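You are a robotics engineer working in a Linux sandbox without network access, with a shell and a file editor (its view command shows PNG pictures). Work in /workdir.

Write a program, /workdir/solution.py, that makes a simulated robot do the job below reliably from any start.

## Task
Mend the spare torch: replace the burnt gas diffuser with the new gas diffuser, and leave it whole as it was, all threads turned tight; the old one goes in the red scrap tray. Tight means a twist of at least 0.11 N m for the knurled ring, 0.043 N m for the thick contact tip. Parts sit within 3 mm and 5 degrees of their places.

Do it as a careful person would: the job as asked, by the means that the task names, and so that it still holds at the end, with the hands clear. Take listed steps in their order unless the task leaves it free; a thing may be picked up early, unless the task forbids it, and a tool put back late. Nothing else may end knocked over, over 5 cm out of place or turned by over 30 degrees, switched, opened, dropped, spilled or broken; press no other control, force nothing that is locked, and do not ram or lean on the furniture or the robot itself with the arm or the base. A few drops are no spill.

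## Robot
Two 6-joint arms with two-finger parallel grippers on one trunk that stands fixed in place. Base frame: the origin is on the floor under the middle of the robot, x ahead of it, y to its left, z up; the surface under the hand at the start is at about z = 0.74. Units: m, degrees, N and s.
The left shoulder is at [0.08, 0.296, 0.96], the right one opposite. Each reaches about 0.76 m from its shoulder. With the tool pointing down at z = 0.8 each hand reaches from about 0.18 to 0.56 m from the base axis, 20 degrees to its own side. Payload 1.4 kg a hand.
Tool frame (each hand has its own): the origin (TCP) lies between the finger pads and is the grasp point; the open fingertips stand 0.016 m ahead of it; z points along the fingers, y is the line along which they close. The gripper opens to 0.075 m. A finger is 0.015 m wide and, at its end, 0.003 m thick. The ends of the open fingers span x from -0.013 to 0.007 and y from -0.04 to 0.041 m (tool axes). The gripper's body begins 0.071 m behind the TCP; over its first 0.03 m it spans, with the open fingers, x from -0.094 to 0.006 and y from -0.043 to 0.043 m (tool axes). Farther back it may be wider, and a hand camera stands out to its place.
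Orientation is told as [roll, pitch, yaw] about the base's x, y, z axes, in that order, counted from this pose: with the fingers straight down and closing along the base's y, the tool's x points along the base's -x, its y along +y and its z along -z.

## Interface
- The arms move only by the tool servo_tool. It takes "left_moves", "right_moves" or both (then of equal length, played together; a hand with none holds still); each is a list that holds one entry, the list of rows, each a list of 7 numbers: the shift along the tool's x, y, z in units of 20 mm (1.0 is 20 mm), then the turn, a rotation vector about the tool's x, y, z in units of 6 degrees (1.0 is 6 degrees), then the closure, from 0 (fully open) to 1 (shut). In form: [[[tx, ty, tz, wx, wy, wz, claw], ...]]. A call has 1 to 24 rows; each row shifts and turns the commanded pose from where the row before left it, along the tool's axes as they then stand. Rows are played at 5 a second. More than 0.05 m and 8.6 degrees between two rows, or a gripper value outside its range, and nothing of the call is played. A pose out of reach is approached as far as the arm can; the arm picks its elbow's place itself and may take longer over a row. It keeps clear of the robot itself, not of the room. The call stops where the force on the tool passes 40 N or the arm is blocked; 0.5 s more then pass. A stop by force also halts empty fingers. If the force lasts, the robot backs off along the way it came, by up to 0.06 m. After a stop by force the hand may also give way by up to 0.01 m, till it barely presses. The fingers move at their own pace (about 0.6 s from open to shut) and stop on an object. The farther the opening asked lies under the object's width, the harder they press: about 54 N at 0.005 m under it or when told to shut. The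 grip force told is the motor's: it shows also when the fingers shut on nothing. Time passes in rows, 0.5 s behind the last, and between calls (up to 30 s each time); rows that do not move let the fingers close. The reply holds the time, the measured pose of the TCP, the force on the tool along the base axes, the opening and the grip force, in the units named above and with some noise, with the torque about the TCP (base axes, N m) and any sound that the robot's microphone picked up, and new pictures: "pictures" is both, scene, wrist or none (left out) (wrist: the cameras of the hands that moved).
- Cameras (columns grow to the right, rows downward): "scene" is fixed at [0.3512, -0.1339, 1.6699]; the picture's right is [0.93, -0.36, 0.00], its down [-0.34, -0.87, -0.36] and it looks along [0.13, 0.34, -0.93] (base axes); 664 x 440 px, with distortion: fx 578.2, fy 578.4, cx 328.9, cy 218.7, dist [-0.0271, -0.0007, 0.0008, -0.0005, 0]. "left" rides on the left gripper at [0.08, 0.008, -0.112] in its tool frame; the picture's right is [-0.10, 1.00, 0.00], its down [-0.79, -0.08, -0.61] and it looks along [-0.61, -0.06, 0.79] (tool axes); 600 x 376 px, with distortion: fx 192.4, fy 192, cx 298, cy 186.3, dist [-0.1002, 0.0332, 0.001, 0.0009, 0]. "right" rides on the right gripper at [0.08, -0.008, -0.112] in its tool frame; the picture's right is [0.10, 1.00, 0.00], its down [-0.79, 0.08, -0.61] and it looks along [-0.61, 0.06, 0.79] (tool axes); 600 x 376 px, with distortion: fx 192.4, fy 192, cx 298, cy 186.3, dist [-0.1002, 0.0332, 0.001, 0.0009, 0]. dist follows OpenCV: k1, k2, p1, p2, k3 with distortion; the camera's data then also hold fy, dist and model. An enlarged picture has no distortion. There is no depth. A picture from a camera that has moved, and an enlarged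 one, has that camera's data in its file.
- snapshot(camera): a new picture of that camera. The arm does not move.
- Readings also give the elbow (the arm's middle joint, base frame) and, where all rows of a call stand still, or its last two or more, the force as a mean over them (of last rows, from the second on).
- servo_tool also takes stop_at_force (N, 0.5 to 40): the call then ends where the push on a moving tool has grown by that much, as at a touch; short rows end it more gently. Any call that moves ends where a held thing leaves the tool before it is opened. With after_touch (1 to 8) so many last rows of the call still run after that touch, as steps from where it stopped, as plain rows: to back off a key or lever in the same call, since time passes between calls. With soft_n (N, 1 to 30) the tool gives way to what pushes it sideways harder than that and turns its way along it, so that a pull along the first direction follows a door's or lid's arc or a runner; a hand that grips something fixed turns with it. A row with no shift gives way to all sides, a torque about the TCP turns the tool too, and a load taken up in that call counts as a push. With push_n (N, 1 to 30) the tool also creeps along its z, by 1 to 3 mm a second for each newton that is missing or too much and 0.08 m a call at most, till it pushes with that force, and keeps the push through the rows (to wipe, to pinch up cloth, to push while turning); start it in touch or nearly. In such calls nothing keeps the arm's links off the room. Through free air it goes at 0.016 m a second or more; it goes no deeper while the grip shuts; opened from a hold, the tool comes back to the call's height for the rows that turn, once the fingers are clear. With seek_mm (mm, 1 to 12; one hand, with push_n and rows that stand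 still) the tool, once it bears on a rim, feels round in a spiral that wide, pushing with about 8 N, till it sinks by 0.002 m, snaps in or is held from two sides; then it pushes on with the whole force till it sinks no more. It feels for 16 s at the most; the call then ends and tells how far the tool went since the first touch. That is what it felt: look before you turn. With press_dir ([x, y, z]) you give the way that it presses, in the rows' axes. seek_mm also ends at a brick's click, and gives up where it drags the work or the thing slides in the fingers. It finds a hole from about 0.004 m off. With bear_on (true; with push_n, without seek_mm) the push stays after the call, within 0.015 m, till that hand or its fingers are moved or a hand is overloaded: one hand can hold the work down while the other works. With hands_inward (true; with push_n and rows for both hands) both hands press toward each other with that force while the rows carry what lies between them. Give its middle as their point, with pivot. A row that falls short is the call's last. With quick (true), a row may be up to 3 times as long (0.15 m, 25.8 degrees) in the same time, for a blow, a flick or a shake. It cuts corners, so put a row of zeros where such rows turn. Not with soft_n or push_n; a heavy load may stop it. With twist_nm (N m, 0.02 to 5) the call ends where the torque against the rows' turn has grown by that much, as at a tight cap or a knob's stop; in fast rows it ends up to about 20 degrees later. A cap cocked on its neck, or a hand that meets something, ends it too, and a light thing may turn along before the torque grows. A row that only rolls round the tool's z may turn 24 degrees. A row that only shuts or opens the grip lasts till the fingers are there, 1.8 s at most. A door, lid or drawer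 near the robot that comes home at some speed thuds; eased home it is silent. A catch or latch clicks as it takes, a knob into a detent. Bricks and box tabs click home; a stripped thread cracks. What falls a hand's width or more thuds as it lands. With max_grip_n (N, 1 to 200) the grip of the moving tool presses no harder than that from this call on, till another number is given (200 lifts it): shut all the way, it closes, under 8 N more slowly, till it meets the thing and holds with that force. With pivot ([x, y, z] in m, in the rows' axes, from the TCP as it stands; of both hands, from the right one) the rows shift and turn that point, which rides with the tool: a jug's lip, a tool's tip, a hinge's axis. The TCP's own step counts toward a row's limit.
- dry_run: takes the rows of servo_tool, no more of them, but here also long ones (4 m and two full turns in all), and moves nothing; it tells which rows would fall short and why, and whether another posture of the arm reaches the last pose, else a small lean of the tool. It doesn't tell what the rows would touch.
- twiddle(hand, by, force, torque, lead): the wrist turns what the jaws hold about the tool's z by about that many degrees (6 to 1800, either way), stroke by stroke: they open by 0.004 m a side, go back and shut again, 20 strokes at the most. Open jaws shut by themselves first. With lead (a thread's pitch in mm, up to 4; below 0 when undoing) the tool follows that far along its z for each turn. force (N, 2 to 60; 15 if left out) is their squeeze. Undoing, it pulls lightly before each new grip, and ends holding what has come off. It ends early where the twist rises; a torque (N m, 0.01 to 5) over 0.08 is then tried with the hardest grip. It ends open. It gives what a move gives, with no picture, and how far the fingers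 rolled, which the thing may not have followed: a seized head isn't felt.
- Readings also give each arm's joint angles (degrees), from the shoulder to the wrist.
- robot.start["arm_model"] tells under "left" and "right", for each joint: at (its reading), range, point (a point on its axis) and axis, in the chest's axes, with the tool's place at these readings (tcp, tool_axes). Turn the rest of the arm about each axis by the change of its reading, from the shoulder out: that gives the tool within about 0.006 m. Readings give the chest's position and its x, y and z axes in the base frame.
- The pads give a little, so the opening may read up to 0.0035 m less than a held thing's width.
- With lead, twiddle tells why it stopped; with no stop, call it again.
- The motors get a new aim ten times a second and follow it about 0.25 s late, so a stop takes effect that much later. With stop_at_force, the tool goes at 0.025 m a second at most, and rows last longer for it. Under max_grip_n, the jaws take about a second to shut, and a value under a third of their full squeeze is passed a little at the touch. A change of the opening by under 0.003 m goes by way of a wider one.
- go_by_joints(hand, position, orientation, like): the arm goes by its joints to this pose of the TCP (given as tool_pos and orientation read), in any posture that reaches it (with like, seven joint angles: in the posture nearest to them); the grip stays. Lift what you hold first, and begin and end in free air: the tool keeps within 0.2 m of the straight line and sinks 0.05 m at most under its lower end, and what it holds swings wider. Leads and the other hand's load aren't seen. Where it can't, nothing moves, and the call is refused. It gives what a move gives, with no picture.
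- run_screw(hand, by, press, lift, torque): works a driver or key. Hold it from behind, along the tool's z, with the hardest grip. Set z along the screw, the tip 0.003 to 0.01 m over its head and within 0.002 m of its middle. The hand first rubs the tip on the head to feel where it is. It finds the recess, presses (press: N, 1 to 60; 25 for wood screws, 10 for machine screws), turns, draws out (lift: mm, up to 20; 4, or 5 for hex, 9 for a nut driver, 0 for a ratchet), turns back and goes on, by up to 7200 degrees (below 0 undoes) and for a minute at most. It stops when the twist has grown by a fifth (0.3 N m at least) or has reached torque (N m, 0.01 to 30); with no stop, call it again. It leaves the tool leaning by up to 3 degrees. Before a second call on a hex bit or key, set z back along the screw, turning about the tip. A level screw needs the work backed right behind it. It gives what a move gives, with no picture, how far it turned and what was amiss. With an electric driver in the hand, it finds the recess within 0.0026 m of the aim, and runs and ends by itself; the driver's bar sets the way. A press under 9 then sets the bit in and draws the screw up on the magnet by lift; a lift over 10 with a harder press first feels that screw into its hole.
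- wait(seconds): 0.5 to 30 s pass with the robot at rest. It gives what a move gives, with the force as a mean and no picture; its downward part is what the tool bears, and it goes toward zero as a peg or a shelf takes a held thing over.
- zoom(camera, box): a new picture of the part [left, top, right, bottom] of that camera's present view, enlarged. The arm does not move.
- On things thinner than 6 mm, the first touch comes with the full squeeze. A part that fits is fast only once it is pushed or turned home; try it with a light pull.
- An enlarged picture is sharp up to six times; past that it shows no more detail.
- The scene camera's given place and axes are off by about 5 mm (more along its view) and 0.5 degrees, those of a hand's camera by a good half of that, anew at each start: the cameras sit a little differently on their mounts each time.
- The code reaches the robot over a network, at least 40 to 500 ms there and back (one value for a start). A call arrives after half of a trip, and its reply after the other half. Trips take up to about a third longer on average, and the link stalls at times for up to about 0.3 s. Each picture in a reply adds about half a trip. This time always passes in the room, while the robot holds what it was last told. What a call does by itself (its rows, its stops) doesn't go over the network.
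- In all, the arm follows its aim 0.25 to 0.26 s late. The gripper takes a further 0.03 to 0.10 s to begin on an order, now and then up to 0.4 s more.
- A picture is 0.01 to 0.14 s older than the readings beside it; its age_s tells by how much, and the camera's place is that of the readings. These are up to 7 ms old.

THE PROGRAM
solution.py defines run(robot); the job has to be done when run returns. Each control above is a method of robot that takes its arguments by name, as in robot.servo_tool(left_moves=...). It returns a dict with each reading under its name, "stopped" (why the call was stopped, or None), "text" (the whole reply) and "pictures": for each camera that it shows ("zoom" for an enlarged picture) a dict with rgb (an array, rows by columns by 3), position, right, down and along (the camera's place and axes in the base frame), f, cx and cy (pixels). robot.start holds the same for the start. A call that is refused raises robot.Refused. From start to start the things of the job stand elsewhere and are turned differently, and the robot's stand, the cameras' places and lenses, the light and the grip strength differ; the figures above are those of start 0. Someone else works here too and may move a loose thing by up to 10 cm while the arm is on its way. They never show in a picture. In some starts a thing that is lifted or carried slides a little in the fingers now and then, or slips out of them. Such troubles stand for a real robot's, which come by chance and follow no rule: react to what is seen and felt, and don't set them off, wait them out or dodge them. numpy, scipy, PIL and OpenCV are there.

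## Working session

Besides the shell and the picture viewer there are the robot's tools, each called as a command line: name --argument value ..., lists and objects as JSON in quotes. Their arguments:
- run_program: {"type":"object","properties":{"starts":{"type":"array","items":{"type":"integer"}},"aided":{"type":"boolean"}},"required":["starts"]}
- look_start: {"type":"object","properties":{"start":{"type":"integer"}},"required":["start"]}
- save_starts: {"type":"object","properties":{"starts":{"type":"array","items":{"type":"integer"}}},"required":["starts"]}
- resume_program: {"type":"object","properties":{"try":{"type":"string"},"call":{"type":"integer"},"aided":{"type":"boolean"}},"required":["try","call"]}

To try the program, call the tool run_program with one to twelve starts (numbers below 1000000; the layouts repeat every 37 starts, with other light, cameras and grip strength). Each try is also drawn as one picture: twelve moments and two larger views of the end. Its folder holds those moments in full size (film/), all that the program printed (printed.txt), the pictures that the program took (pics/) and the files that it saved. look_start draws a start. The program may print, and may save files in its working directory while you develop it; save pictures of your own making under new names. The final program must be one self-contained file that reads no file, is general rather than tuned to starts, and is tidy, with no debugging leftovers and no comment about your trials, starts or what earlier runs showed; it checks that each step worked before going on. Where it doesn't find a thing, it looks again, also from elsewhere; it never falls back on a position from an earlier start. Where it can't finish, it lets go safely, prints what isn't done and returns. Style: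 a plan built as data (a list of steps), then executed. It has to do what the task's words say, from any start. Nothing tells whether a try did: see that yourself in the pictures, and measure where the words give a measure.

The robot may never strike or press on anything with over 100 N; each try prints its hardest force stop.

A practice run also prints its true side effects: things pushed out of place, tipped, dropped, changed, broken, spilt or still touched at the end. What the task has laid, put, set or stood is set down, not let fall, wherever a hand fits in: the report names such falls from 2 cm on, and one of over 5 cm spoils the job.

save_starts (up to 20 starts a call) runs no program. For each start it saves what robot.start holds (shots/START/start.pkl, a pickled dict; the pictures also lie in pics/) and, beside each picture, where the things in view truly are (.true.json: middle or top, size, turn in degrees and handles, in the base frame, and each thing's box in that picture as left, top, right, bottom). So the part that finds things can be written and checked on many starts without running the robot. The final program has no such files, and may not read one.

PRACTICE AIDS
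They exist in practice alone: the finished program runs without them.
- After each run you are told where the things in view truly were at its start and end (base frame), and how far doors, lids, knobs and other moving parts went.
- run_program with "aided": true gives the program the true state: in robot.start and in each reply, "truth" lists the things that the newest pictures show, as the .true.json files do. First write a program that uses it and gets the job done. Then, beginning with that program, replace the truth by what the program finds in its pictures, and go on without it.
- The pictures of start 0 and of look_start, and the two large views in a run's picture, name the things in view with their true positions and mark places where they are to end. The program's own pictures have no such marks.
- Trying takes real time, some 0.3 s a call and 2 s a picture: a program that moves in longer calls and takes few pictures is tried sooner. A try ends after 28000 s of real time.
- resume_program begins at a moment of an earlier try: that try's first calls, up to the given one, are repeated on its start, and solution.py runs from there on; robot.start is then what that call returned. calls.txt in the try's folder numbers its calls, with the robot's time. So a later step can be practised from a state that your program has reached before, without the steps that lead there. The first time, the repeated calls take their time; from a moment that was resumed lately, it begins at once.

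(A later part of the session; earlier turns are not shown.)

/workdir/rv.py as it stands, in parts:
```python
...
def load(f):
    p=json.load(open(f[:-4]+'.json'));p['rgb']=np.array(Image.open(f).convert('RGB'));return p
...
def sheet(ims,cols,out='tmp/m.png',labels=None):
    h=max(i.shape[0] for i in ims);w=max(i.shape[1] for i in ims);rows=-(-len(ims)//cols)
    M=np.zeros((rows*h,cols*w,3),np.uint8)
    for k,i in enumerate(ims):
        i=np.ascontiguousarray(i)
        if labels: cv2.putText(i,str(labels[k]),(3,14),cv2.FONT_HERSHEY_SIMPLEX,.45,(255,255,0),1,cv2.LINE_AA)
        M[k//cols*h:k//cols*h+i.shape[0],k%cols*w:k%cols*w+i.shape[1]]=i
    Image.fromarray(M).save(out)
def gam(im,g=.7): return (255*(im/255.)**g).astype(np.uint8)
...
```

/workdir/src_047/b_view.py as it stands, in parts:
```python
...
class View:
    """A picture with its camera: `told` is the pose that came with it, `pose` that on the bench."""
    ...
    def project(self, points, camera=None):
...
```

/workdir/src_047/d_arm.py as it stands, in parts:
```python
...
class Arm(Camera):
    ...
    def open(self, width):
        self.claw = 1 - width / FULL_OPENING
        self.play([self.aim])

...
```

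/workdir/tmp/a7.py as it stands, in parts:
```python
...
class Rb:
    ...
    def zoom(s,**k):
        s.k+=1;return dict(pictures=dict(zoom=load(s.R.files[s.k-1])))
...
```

run_program --starts '[397,452]' --aided true

```text
start 397: the program ran to its end; ended at 1018 s after 621 calls; force stops 0; side effects: none; picture: runs/047_start397/film.png
truly, at the start (base frame, m): new gas diffuser middle [0.377, -0.03, 0.751], turned 61.0 degrees; copper nozzle middle [0.452, 0.15, 0.831], turned -90.0 degrees; scrap top [0.517, -0.02, 0.754], turned 18.0 degrees; spare torch neck middle [0.505, 0.15, 0.795], turned -90.0 degrees; red scrap tray middle [0.517, -0.02, 0.762], turned 18.0 degrees; torch parts board middle [0.52, 0.15, 0.751], turned -90.0 degrees
truly, at the end (base frame, m): new gas diffuser middle [0.452, 0.15, 0.814], turned 45.0 degrees; copper nozzle middle [0.452, 0.15, 0.831], turned -95.0 degrees; burnt gas diffuser middle [0.519, -0.021, 0.765], turned -103.0 degrees; scrap top [0.517, -0.02, 0.754], turned 18.0 degrees
The torch is mended.

start 452: the program ran to its end; ended at 912 s after 599 calls; force stops 0; side effects: none; picture: runs/047_start452/film.png
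truly, at the start (base frame, m): new gas diffuser middle [0.34, -0.04, 0.751], turned -81.0 degrees; copper nozzle middle [0.452, 0.1, 0.831], turned -90.0 degrees; scrap top [0.46, -0.135, 0.754], turned -90.0 degrees; spare torch neck middle [0.504, 0.1, 0.795], turned -90.0 degrees; red scrap tray middle [0.46, -0.135, 0.762], turned -90.0 degrees; torch parts board middle [0.52, 0.1, 0.751], turned -90.0 degrees
truly, at the end (base frame, m): new gas diffuser middle [0.452, 0.1, 0.814], turned -59.0 degrees; copper nozzle middle [0.451, 0.1, 0.832], turned -89.0 degrees; burnt gas diffuser middle [0.467, -0.144, 0.765], turned -110.0 degrees; scrap top [0.46, -0.135, 0.754], turned -90.0 degrees
Could not start the knurled ring on its thread yet: the knurled ring is not where it was.
The torch is mended.
```

```bash
cd /workdir && sed -n '/^class Hand/,/# -- choosing/p;/# -- going about/,/def calibrate/p;/def pick_up/,/def tumble/p' solution.py; tail -32 solution.py; ls runs | sed 's/.*start//' | sort -nu | tr '\n' ' '
```

```text
class Hand(Arm):
    """An arm that handles round parts.

    `grip` is the pose in the hand of the part held or aimed at, `turn` the hand's yaw from its heading,
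    `favoured` the turn that it tries first, `turns_out` how far it has turned the threaded parts from their seats,
    `misses` how often in a row it has failed to pick up a fallen part, `parked` the heading at which it waits,
    `nooks` the headings for waiting, first that which leaves the fixed camera the best view."""

    def __init__(self, robot, side):
        super().__init__(robot, side)
        self.part, self.grip, self.turn, self.favoured = None, np.eye(4), 0.0, 0.0
        self.turns_out = {RING: 0.0, TIP: 0.0}
        self.parked, self.misses = None, 0
        self.nooks = sorted(NOOKS[side], key=self.hidden_share)

    # -- choosing poses
    # -- going about

    def facing(self, heading):
        """The place under the shoulder in the base frame, turned to a heading."""
        return pose(carry(self.chain.chest, self.chain.points[0]) * [1, 1, 0], heading)

    def fold(self, heading):
        self.jump(self.facing(heading) @ pose([0.18, 0, 1.0]) @ np.diag([-1.0, 1, -1, 1]))

    def hidden_share(self, heading):
        """How much of the arm, folded at a heading, is between the fixed camera and the bench."""
        eye = np.array(self.robot.start["pictures"]["scene"]["position"])
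        rays = carry(self.facing(heading), FOLDED_ARM) - eye
        return inside((0.3, 0.75, -0.26, 0.4), eye + rays * (eye[2] - 0.75) / np.maximum(-rays[:, 2:], MM)).mean()

    def raised(self, at, height):
        """A pose of the hand, lifted until the fingertips or what they hold are above a height."""
        lowest = self.grip if self.part else np.eye(4)
        return self.eased(shifted(at @ lowest, UP * max(height - (at @ lowest)[2, 3], 0)), lowest)

    def rise(self, height):
        goal = self.raised(self.hand, height)
        for leeway in (0.003, 0.012):
            if goal[2, 3] > self.hand[2, 3] + leeway:
                self.move(goal, stride=0.012)
        if goal[2, 3] > self.hand[2, 3] + 0.014:
            raise Trouble("something holds the %s hand down" % self.name)

    def park(self, heading):
        """Draws the arm in, and only then swings it to a heading."""
        if self.parked is None and self.hand[2, 3] < 0.17:
            self.rise(0.17)
        if self.parked != heading:
            self.fold(0)
            self.fold(heading)
            self.parked = heading

    def travel(self, goal, height):
        """Goes up, across and down to a pose, with the fingers above a height on the way."""
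        if self.parked is not None:
            self.fold(0)
            self.parked = None
        self.rise(height)
        self.reset_aim()
        self.move(self.raised(goal, height), self.eased(goal))

    def clear_height(self, at, height, blocks):
        """How high the part must be, at most a given height, for it and the hand at a pose to clear some blocks."""
        foot, around = (at @ self.grip)[:3, 3], self.part.height * np.linspace(-0.5, 0.5, 3)
        points = np.vstack([carry(at, hull(self.part)), foot + twists(around, around)[:, :3]]) - foot[2] * UP
        levels = np.arange(0.045, height, 0.01)
        return next((level for level in levels if distances(points + level * UP, blocks).min() > 0.025), height)

    def ferry(self, goal, height, blocks):
        """Carries the part to a pose, no higher than some blocks make it necessary."""
        way = [self.hand_at(joints) for joints in [self.joints, *self.line(goal)[0]]]
        needed = ndimage.maximum_filter1d([self.clear_height(at, height, blocks) for at in way], 3)
        along = 0.018 * np.arange(len(way))
        heights = (needed - abs(along[:, None] - along)).max(1)
        self.rise(heights[0])
        self.reset_aim()
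        path = [self.joints]
        for at, level in zip(way[1:], heights[1:]):
            path.append(self.solve(self.raised(at, level), path[-1])[0])
        self.move(self.eased(goal), first=path[1:])

    def calibrate(self):
    def pick_up(self, part):
        """Grips the fallen part across its middle. Returns the hand, and whether the top is on its camera's side."""
        middle = self.fallen
        _, hand = best((hand.best_straddle(part, middle, self.blocks)[0] + 4 * hand.calibrated - 8 * hand.misses, hand)
                       for hand in self.hands)
        hand.misses += 1
        for sure in (False, True):
            merit, hand.grip, hand.turn, handy = hand.best_straddle(part, middle, self.blocks)
            if merit < -15 or middle[2, 2] > 0.9:
                break
            above = middle[:3, 3] + UP * (part.radius + 0.02)
            self.go(hand, above)
            hand.open(part.width + GAPE)
            if sure:
                hand.settle(hand.holding(above), (2.5, 1.5, 4), 2)
                hand.straddle(part, middle[:3, 3])
                hand.misses = 0
                del self.loose[part]
                return hand, handy
            share, middle = hand.make_out(part, floor_under(above))
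            if share < FAIR_FIT:
                break
        raise Trouble("the fallen %s is not to be had" % part.name)

    def tumble(self, hand, handy=True):
                self.calm_down()
        return False


Step = namedtuple("Step", "words action part")

PLAN = [
    Step("find the torch, the tray and the new diffuser", Job.survey, NEW),
    Step("pull the nozzle off", Job.set_aside, NOZZLE),
    Step("unscrew the contact tip", Job.unscrew, TIP),
    Step("stand the contact tip in its holder", Job.set_aside, TIP),
    Step("unscrew the knurled ring", Job.unscrew, RING),
    Step("set the knurled ring aside", Job.set_aside, RING),
    Step("put the burnt diffuser in the scrap tray", Job.scrap, BURNT),
    Step("slide the new diffuser on", Job.fit, NEW),
    Step("start the knurled ring on its thread", Job.fit, RING),
    Step("tighten the knurled ring", Job.tighten, RING),
    Step("start the contact tip in its thread", Job.fit, TIP),
    Step("tighten the contact tip", Job.tighten, TIP),
    Step("press the nozzle on", Job.fit, NOZZLE),
    Step("see that the burnt diffuser is still in the tray", Job.scrap, BURNT),
    Step("take the hands clear", Job.stand_clear, NOZZLE),
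]


def run(robot):
    job = Job(robot)
    for number, step in enumerate(PLAN):
        if not job.does(step):
            print("Not done: %s." % "; ".join(step.words for step in PLAN[number:]))
            return
    print("The torch is mended.")
0 1 2 3 4 5 6 7 8 9 10 11 12 13 14 15 16 17 18 19 20 21 22 23 24 25 26 27 28 29 30 31 37 38 39 40 41 42 43 44 45 46 47 48 49 50 51 52 53 54 55 56 74 75 76 77 78 79 80 81 82 111 112 113 115 118 120 121 125 126 130 150 185 186 187 188 189 190 191 192 193 194 371 378 379 381 382 383 384 387 393 397 409 447 452 466 482 501 520 521 522 523 524 525 526 527 528 529 530 531 
```

run_program --starts '[629,630,643,644,645,646,647,32,33,34,35,36]'

```text
start 629: the program ran to its end; ended at 981 s after 608 calls; force stops 0; side effects: none; picture: runs/048_start629/film.png
truly, at the start (base frame, m): new gas diffuser middle [0.417, 0.049, 0.761], turned 120.0 degrees; thick contact tip middle [0.452, 0.2, 0.852], turned -90.0 degrees; copper nozzle middle [0.452, 0.2, 0.831], turned -90.0 degrees; scrap top [0.52, 0.057, 0.754], turned 3.0 degrees; spare torch neck middle [0.505, 0.2, 0.795], turned -90.0 degrees; torch parts board middle [0.52, 0.2, 0.751], turned -90.0 degrees; red scrap tray middle [0.52, 0.057, 0.762], turned 3.0 degrees
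truly, at the end (base frame, m): new gas diffuser middle [0.452, 0.2, 0.814], turned -169.0 degrees; thick contact tip middle [0.452, 0.2, 0.852], turned -31.0 degrees; copper nozzle middle [0.451, 0.2, 0.831], turned -87.0 degrees; burnt gas diffuser middle [0.522, 0.055, 0.765], turned -103.0 degrees; scrap top [0.52, 0.057, 0.754], turned 3.0 degrees
The torch is mended.

start 630: the program ran to its end; ended at 1070 s after 594 calls; force stops 0; side effects: none; picture: runs/048_start630/film.png
truly, at the start (base frame, m): new gas diffuser middle [0.379, 0.052, 0.751], turned 153.0 degrees; thick contact tip middle [0.452, 0.1, 0.852], turned -90.0 degrees; copper nozzle middle [0.452, 0.1, 0.831], turned -90.0 degrees; scrap top [0.46, -0.135, 0.754], turned -90.0 degrees; spare torch neck middle [0.505, 0.1, 0.795], turned -90.0 degrees; torch parts board middle [0.52, 0.1, 0.751], turned -90.0 degrees; red scrap tray middle [0.46, -0.135, 0.762], turned -90.0 degrees
truly, at the end (base frame, m): new gas diffuser middle [0.452, 0.1, 0.814], turned 123.0 degrees; thick contact tip middle [0.452, 0.1, 0.852], turned -26.0 degrees; copper nozzle middle [0.451, 0.1, 0.832], turned -91.0 degrees; burnt gas diffuser middle [0.461, -0.14, 0.765], turned -112.0 degrees; scrap top [0.46, -0.135, 0.754], turned -90.0 degrees
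The torch is mended.

start 643: the program ran to its end; ended at 895 s after 596 calls; force stops 0; side effects: none; picture: runs/048_start643/film.png
truly, at the start (base frame, m): new gas diffuser middle [0.376, 0.049, 0.751], turned 22.0 degrees; thick contact tip middle [0.452, 0.1, 0.852], turned -90.0 degrees; copper nozzle middle [0.452, 0.1, 0.831], turned -90.0 degrees; scrap top [0.386, -0.062, 0.752], turned 133.0 degrees; red scrap tray middle [0.385, -0.062, 0.761], turned 133.0 degrees; spare torch neck middle [0.504, 0.1, 0.795], turned -90.0 degrees; torch parts board middle [0.52, 0.1, 0.751], turned -90.0 degrees
truly, at the end (base frame, m): new gas diffuser middle [0.451, 0.1, 0.814], turned 28.0 degrees; thick contact tip middle [0.451, 0.1, 0.852], turned -30.0 degrees; copper nozzle middle [0.451, 0.1, 0.831], turned -90.0 degrees; burnt gas diffuser middle [0.381, -0.063, 0.763], turned -112.0 degrees; scrap top [0.384, -0.062, 0.752], turned 133.0 degrees
Could not slide the new diffuser on yet: the new diffuser is not where it was.
The torch is mended.

start 644: the program ran to its end; ended at 1138 s after 629 calls; force stops 0; side effects: none; picture: runs/048_start644/film.png
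truly, at the start (base frame, m): new gas diffuser middle [0.418, 0.226, 0.751], turned -128.0 degrees; thick contact tip middle [0.502, 0.2, 0.852], turned -90.0 degrees; copper nozzle middle [0.502, 0.2, 0.831], turned -90.0 degrees; scrap top [0.51, -0.035, 0.754], turned -90.0 degrees; spare torch neck middle [0.555, 0.2, 0.795], turned -90.0 degrees; red scrap tray middle [0.51, -0.035, 0.762], turned -90.0 degrees; torch parts board middle [0.57, 0.2, 0.751], turned -90.0 degrees
truly, at the end (base frame, m): new gas diffuser middle [0.502, 0.2, 0.814], turned -128.0 degrees; thick contact tip middle [0.502, 0.2, 0.852], turned -31.0 degrees; copper nozzle middle [0.501, 0.2, 0.831], turned -89.0 degrees; burnt gas diffuser middle [0.509, -0.036, 0.765], turned -114.0 degrees; scrap top [0.51, -0.035, 0.754], turned -90.0 degrees
The torch is mended.

start 645: the program ran to its end; ended at 899 s after 613 calls; force stops 0; side effects: none; picture: runs/048_start645/film.png
truly, at the start (base frame, m): new gas diffuser middle [0.502, 0.045, 0.761], turned 158.0 degrees; thick contact tip middle [0.452, 0.15, 0.852], turned -90.0 degrees; copper nozzle middle [0.452, 0.15, 0.831], turned -90.0 degrees; scrap top [0.382, -0.059, 0.752], turned -3.0 degrees; red scrap tray middle [0.381, -0.059, 0.76], turned -3.0 degrees; spare torch neck middle [0.505, 0.15, 0.795], turned -90.0 degrees; torch parts board middle [0.52, 0.15, 0.751], turned -90.0 degrees
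truly, at the end (base frame, m): new gas diffuser middle [0.452, 0.15, 0.814], turned 167.0 degrees; thick contact tip middle [0.451, 0.15, 0.852], turned -28.0 degrees; copper nozzle middle [0.452, 0.15, 0.831], turned -92.0 degrees; burnt gas diffuser middle [0.374, -0.059, 0.762], turned -117.0 degrees; scrap top [0.38, -0.059, 0.751], turned -2.0 degrees
The torch is mended.

start 646: the program ran to its end; ended at 936 s after 597 calls; force stops 0; side effects: none; picture: runs/048_start646/film.png
truly, at the start (base frame, m): new gas diffuser middle [0.42, 0.173, 0.751], turned -28.0 degrees; thick contact tip middle [0.502, 0.2, 0.852], turned -90.0 degrees; copper nozzle middle [0.502, 0.2, 0.831], turned -90.0 degrees; scrap top [0.523, -0.009, 0.754], turned -20.0 degrees; red scrap tray middle [0.523, -0.009, 0.762], turned -20.0 degrees; spare torch neck middle [0.555, 0.2, 0.795], turned -90.0 degrees; torch parts board middle [0.57, 0.2, 0.751], turned -90.0 degrees
truly, at the end (base frame, m): new gas diffuser middle [0.502, 0.2, 0.814], turned -33.0 degrees; thick contact tip middle [0.501, 0.2, 0.852], turned -30.0 degrees; copper nozzle middle [0.501, 0.2, 0.832], turned -88.0 degrees; burnt gas diffuser middle [0.524, -0.009, 0.765], turned -109.0 degrees; scrap top [0.523, -0.009, 0.754], turned -20.0 degrees
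The torch is mended.

start 647: the program ran to its end; ended at 1011 s after 597 calls; force stops 0; side effects: none; picture: runs/048_start647/film.png
truly, at the start (base frame, m): new gas diffuser middle [0.347, 0.042, 0.751], turned 158.0 degrees; thick contact tip middle [0.452, 0.1, 0.852], turned -90.0 degrees; copper nozzle middle [0.452, 0.1, 0.831], turned -90.0 degrees; scrap top [0.463, -0.091, 0.754], turned -111.0 degrees; red scrap tray middle [0.463, -0.091, 0.762], turned -111.0 degrees; spare torch neck middle [0.505, 0.1, 0.795], turned -90.0 degrees; torch parts board middle [0.52, 0.1, 0.751], turned -90.0 degrees
truly, at the end (base frame, m): new gas diffuser middle [0.451, 0.1, 0.814], turned 172.0 degrees; thick contact tip middle [0.451, 0.1, 0.852], turned -27.0 degrees; copper nozzle middle [0.451, 0.1, 0.832], turned -92.0 degrees; burnt gas diffuser middle [0.458, -0.088, 0.765], turned -108.0 degrees; scrap top [0.463, -0.091, 0.754], turned -111.0 degrees
The torch is mended.

start 32: the program ran to its end; ended at 1251 s after 690 calls; force stops 0; side effects: none; picture: runs/048_start32/film.png
truly, at the start (base frame, m): new gas diffuser middle [0.428, -0.09, 0.751], turned 119.0 degrees; copper nozzle middle [0.502, 0.05, 0.831], turned -90.0 degrees; scrap top [0.554, -0.136, 0.754], turned -23.0 degrees; red scrap tray middle [0.554, -0.136, 0.762], turned -23.0 degrees; spare torch neck middle [0.555, 0.05, 0.795], turned -90.0 degrees; torch parts board middle [0.57, 0.05, 0.751], turned -90.0 degrees
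truly, at the end (base frame, m): new gas diffuser middle [0.5, 0.05, 0.814], turned 144.0 degrees; copper nozzle middle [0.501, 0.05, 0.831], turned -91.0 degrees; burnt gas diffuser middle [0.553, -0.139, 0.765], turned -135.0 degrees; scrap top [0.553, -0.136, 0.754], turned -23.0 degrees
Could not slide the new diffuser on yet: the new diffuser is not where it was.
The torch is mended.

start 33: the program ran to its end; ended at 1148 s after 753 calls; force stops 0; side effects: none; picture: runs/048_start33/film.png
truly, at the start (base frame, m): new gas diffuser middle [0.471, -0.06, 0.761], turned -143.0 degrees; thick contact tip middle [0.502, 0.05, 0.852], turned -90.0 degrees; copper nozzle middle [0.502, 0.05, 0.831], turned -90.0 degrees; scrap top [0.51, -0.185, 0.754], turned -90.0 degrees; red scrap tray middle [0.51, -0.185, 0.762], turned -90.0 degrees; spare torch neck middle [0.555, 0.05, 0.795], turned -90.0 degrees; torch parts board middle [0.57, 0.05, 0.751], turned -90.0 degrees
truly, at the end (base frame, m): thick contact tip middle [0.502, 0.05, 0.852], turned -32.0 degrees; copper nozzle middle [0.502, 0.05, 0.831], turned -90.0 degrees; burnt gas diffuser middle [0.511, -0.186, 0.765], turned -138.0 degrees; scrap top [0.51, -0.185, 0.754], turned -90.0 degrees
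The torch is mended.

start 34: the program ran to its end; ended at 1036 s after 642 calls; force stops 0; side effects: none; picture: runs/048_start34/film.png
truly, at the start (base frame, m): new gas diffuser middle [0.416, 0.104, 0.751], turned -162.0 degrees; thick contact tip middle [0.502, 0.15, 0.852], turned -90.0 degrees; copper nozzle middle [0.502, 0.15, 0.831], turned -90.0 degrees; scrap top [0.498, -0.069, 0.754], turned -155.0 degrees; spare torch neck middle [0.554, 0.15, 0.795], turned -90.0 degrees; red scrap tray middle [0.498, -0.069, 0.762], turned -155.0 degrees; torch parts board middle [0.57, 0.15, 0.751], turned -90.0 degrees
truly, at the end (base frame, m): new gas diffuser middle [0.502, 0.15, 0.814], turned -145.0 degrees; thick contact tip middle [0.501, 0.15, 0.852], turned -33.0 degrees; copper nozzle middle [0.5, 0.151, 0.831], turned -92.0 degrees; burnt gas diffuser middle [0.502, -0.072, 0.765], turned -111.0 degrees; scrap top [0.498, -0.069, 0.754], turned -155.0 degrees
The torch is mended.

start 35: the program ran to its end; ended at 1004 s after 647 calls; force stops 0; side effects: none; picture: runs/048_start35/film.png
truly, at the start (base frame, m): new gas diffuser middle [0.34, -0.053, 0.751], turned -168.0 degrees; thick contact tip middle [0.452, 0.1, 0.852], turned -90.0 degrees; copper nozzle middle [0.452, 0.1, 0.831], turned -90.0 degrees; scrap top [0.444, -0.103, 0.754], turned 28.0 degrees; spare torch neck middle [0.505, 0.1, 0.795], turned -90.0 degrees; red scrap tray middle [0.444, -0.103, 0.762], turned 28.0 degrees; torch parts board middle [0.52, 0.1, 0.751], turned -90.0 degrees
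truly, at the end (base frame, m): new gas diffuser middle [0.451, 0.1, 0.814], turned -143.0 degrees; thick contact tip middle [0.451, 0.1, 0.852], turned -33.0 degrees; copper nozzle middle [0.45, 0.1, 0.831], turned -90.0 degrees; burnt gas diffuser middle [0.443, -0.102, 0.765], turned -111.0 degrees; scrap top [0.444, -0.103, 0.754], turned 28.0 degrees
Could not start the knurled ring on its thread yet: the knurled ring is not where it was.
The torch is mended.

start 36: the program ran to its end; ended at 1096 s after 621 calls; force stops 0; side effects: none; picture: runs/048_start36/film.png
truly, at the start (base frame, m): new gas diffuser middle [0.397, -0.014, 0.751], turned 48.0 degrees; thick contact tip middle [0.502, 0.1, 0.852], turned -90.0 degrees; copper nozzle middle [0.502, 0.1, 0.831], turned -90.0 degrees; scrap top [0.464, -0.109, 0.754], turned -96.0 degrees; red scrap tray middle [0.464, -0.109, 0.762], turned -96.0 degrees; spare torch neck middle [0.555, 0.1, 0.795], turned -90.0 degrees; torch parts board middle [0.57, 0.1, 0.751], turned -90.0 degrees
truly, at the end (base frame, m): new gas diffuser middle [0.502, 0.1, 0.814], turned 65.0 degrees; thick contact tip middle [0.502, 0.1, 0.852], turned -31.0 degrees; copper nozzle middle [0.501, 0.101, 0.832], turned -98.0 degrees; burnt gas diffuser middle [0.469, -0.116, 0.765], turned -111.0 degrees; scrap top [0.464, -0.109, 0.754], turned -96.0 degrees
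The torch is mended.
```

```bash
cd /workdir && ls runs/048_start33 && head -c 500 runs/048_start33/calls.txt; echo; sed -n '600,604p' runs/048_start33/calls.txt | cut -c1-300; cat runs/048_start33/printed.txt; cat > tmp/fin.py <<'EOF'
import sys; sys.path.insert(0,'/workdir')
from rv import *
stems={629:(.452,.2),630:(.452,.1),643:(.452,.1),644:(.502,.2),645:(.452,.15),646:(.502,.2),647:(.452,.1),32:(.502,.05),33:(.502,.05),34:(.502,.15),35:(.452,.1),36:(.502,.1)}
ims=[];lab=[]
for k,(x,y) in stems.items():
    fs=sorted(glob.glob('runs/048_start%d/pics/*zoom.png'%k),key=lambda f:int(f.split('/')[-1].split('_')[0]))
    J=[json.load(open(f[:-4]+'.json')) for f in fs]
    d=[np.hypot(j['position'][0]-x,j['position'][1]-y) if j['position'][2]<1.05 else -1 for j in J]
    i=len(fs)-1
    while d[i]<.2: i-=1
    while d[i]>=.2: i-=1
    v=View(load(fs[i])); c=v.project(np.array([x,y,.835])).astype(int)
    im=cv2.getRectSubPix(np.uint8(v.rgb),(150,150),tuple(map(float,c)))
    ims.append(gam(cv2.resize(im,(340,340),interpolation=cv2.INTER_CUBIC),.75));lab.append(k)
sheet(ims,4,labels=lab)
EOF
python3 tmp/fin.py
```

```text
calls.txt
film
film.png
pics
printed.txt
solution.py
1 1.2 s go_by_joints
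2 2.6 s go_by_joints
3 3.7 s go_by_joints
4 5.4 s go_by_joints
5 5.5 s zoom
6 8.3 s zoom
7 8.4 s zoom
8 9.2 s zoom
9 13.9 s go_by_joints
10 14.7 s go_by_joints
11 19.3 s servo_tool
12 19.4 s zoom
13 20.0 s zoom
14 23.8 s servo_tool
15 24.6 s go_by_joints
16 27.7 s servo_tool
17 27.8 s zoom
18 28.7 s go_by_joints
19 33.1 s servo_tool
20 33.1 s zoom
21 34.0 s go_by_joints
22 37.2 s servo_tool
23 37.3 s zoom
24 38.3 s servo_tool
25 38.4 s zoom
26 41.7 s servo_tool
27 41.8 s zoo
600 929.8 s servo_tool
601 929.9 s zoom
602 932.3 s servo_tool
603 934.7 s servo_tool
604 937.1 s servo_tool
The torch is mended.
```

View /workdir/tmp/m.png

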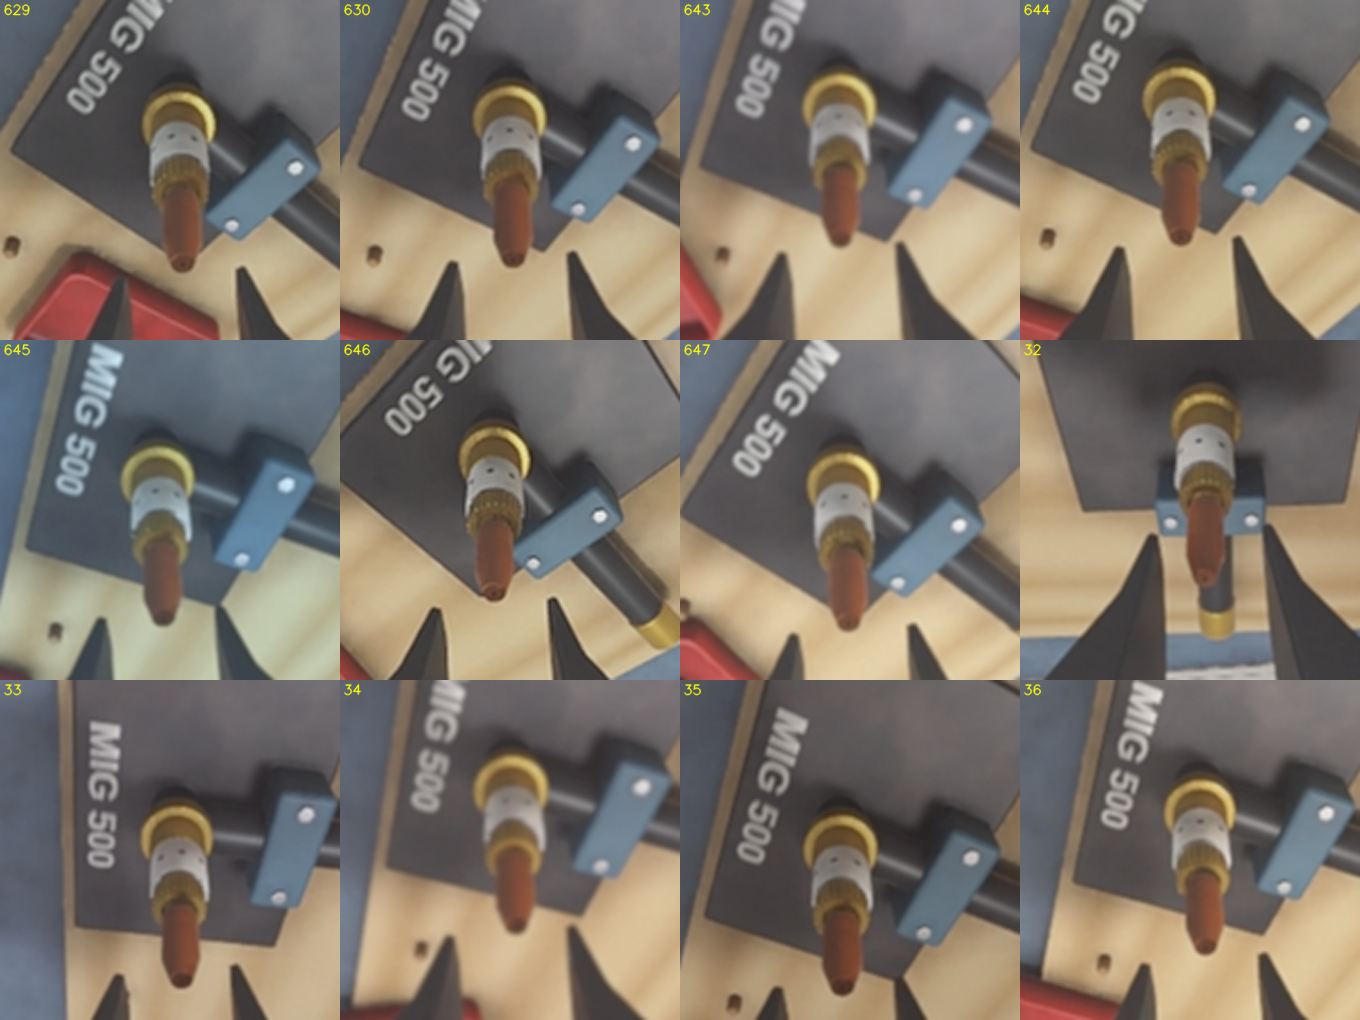

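```bash
cd /workdir && cmp solution.py runs/048_start36/solution.py && echo same && grep -c -E "truth|pickle|# dev|[^.f ] ?open\(" solution.py; grep -n -E "^(import|from)" solution.py
```

```text
same
0
6:import itertools
7:from collections import namedtuple
9:import cv2
10:import numpy as np
11:from scipy import ndimage
12:from scipy.spatial.transform import Rotation
```

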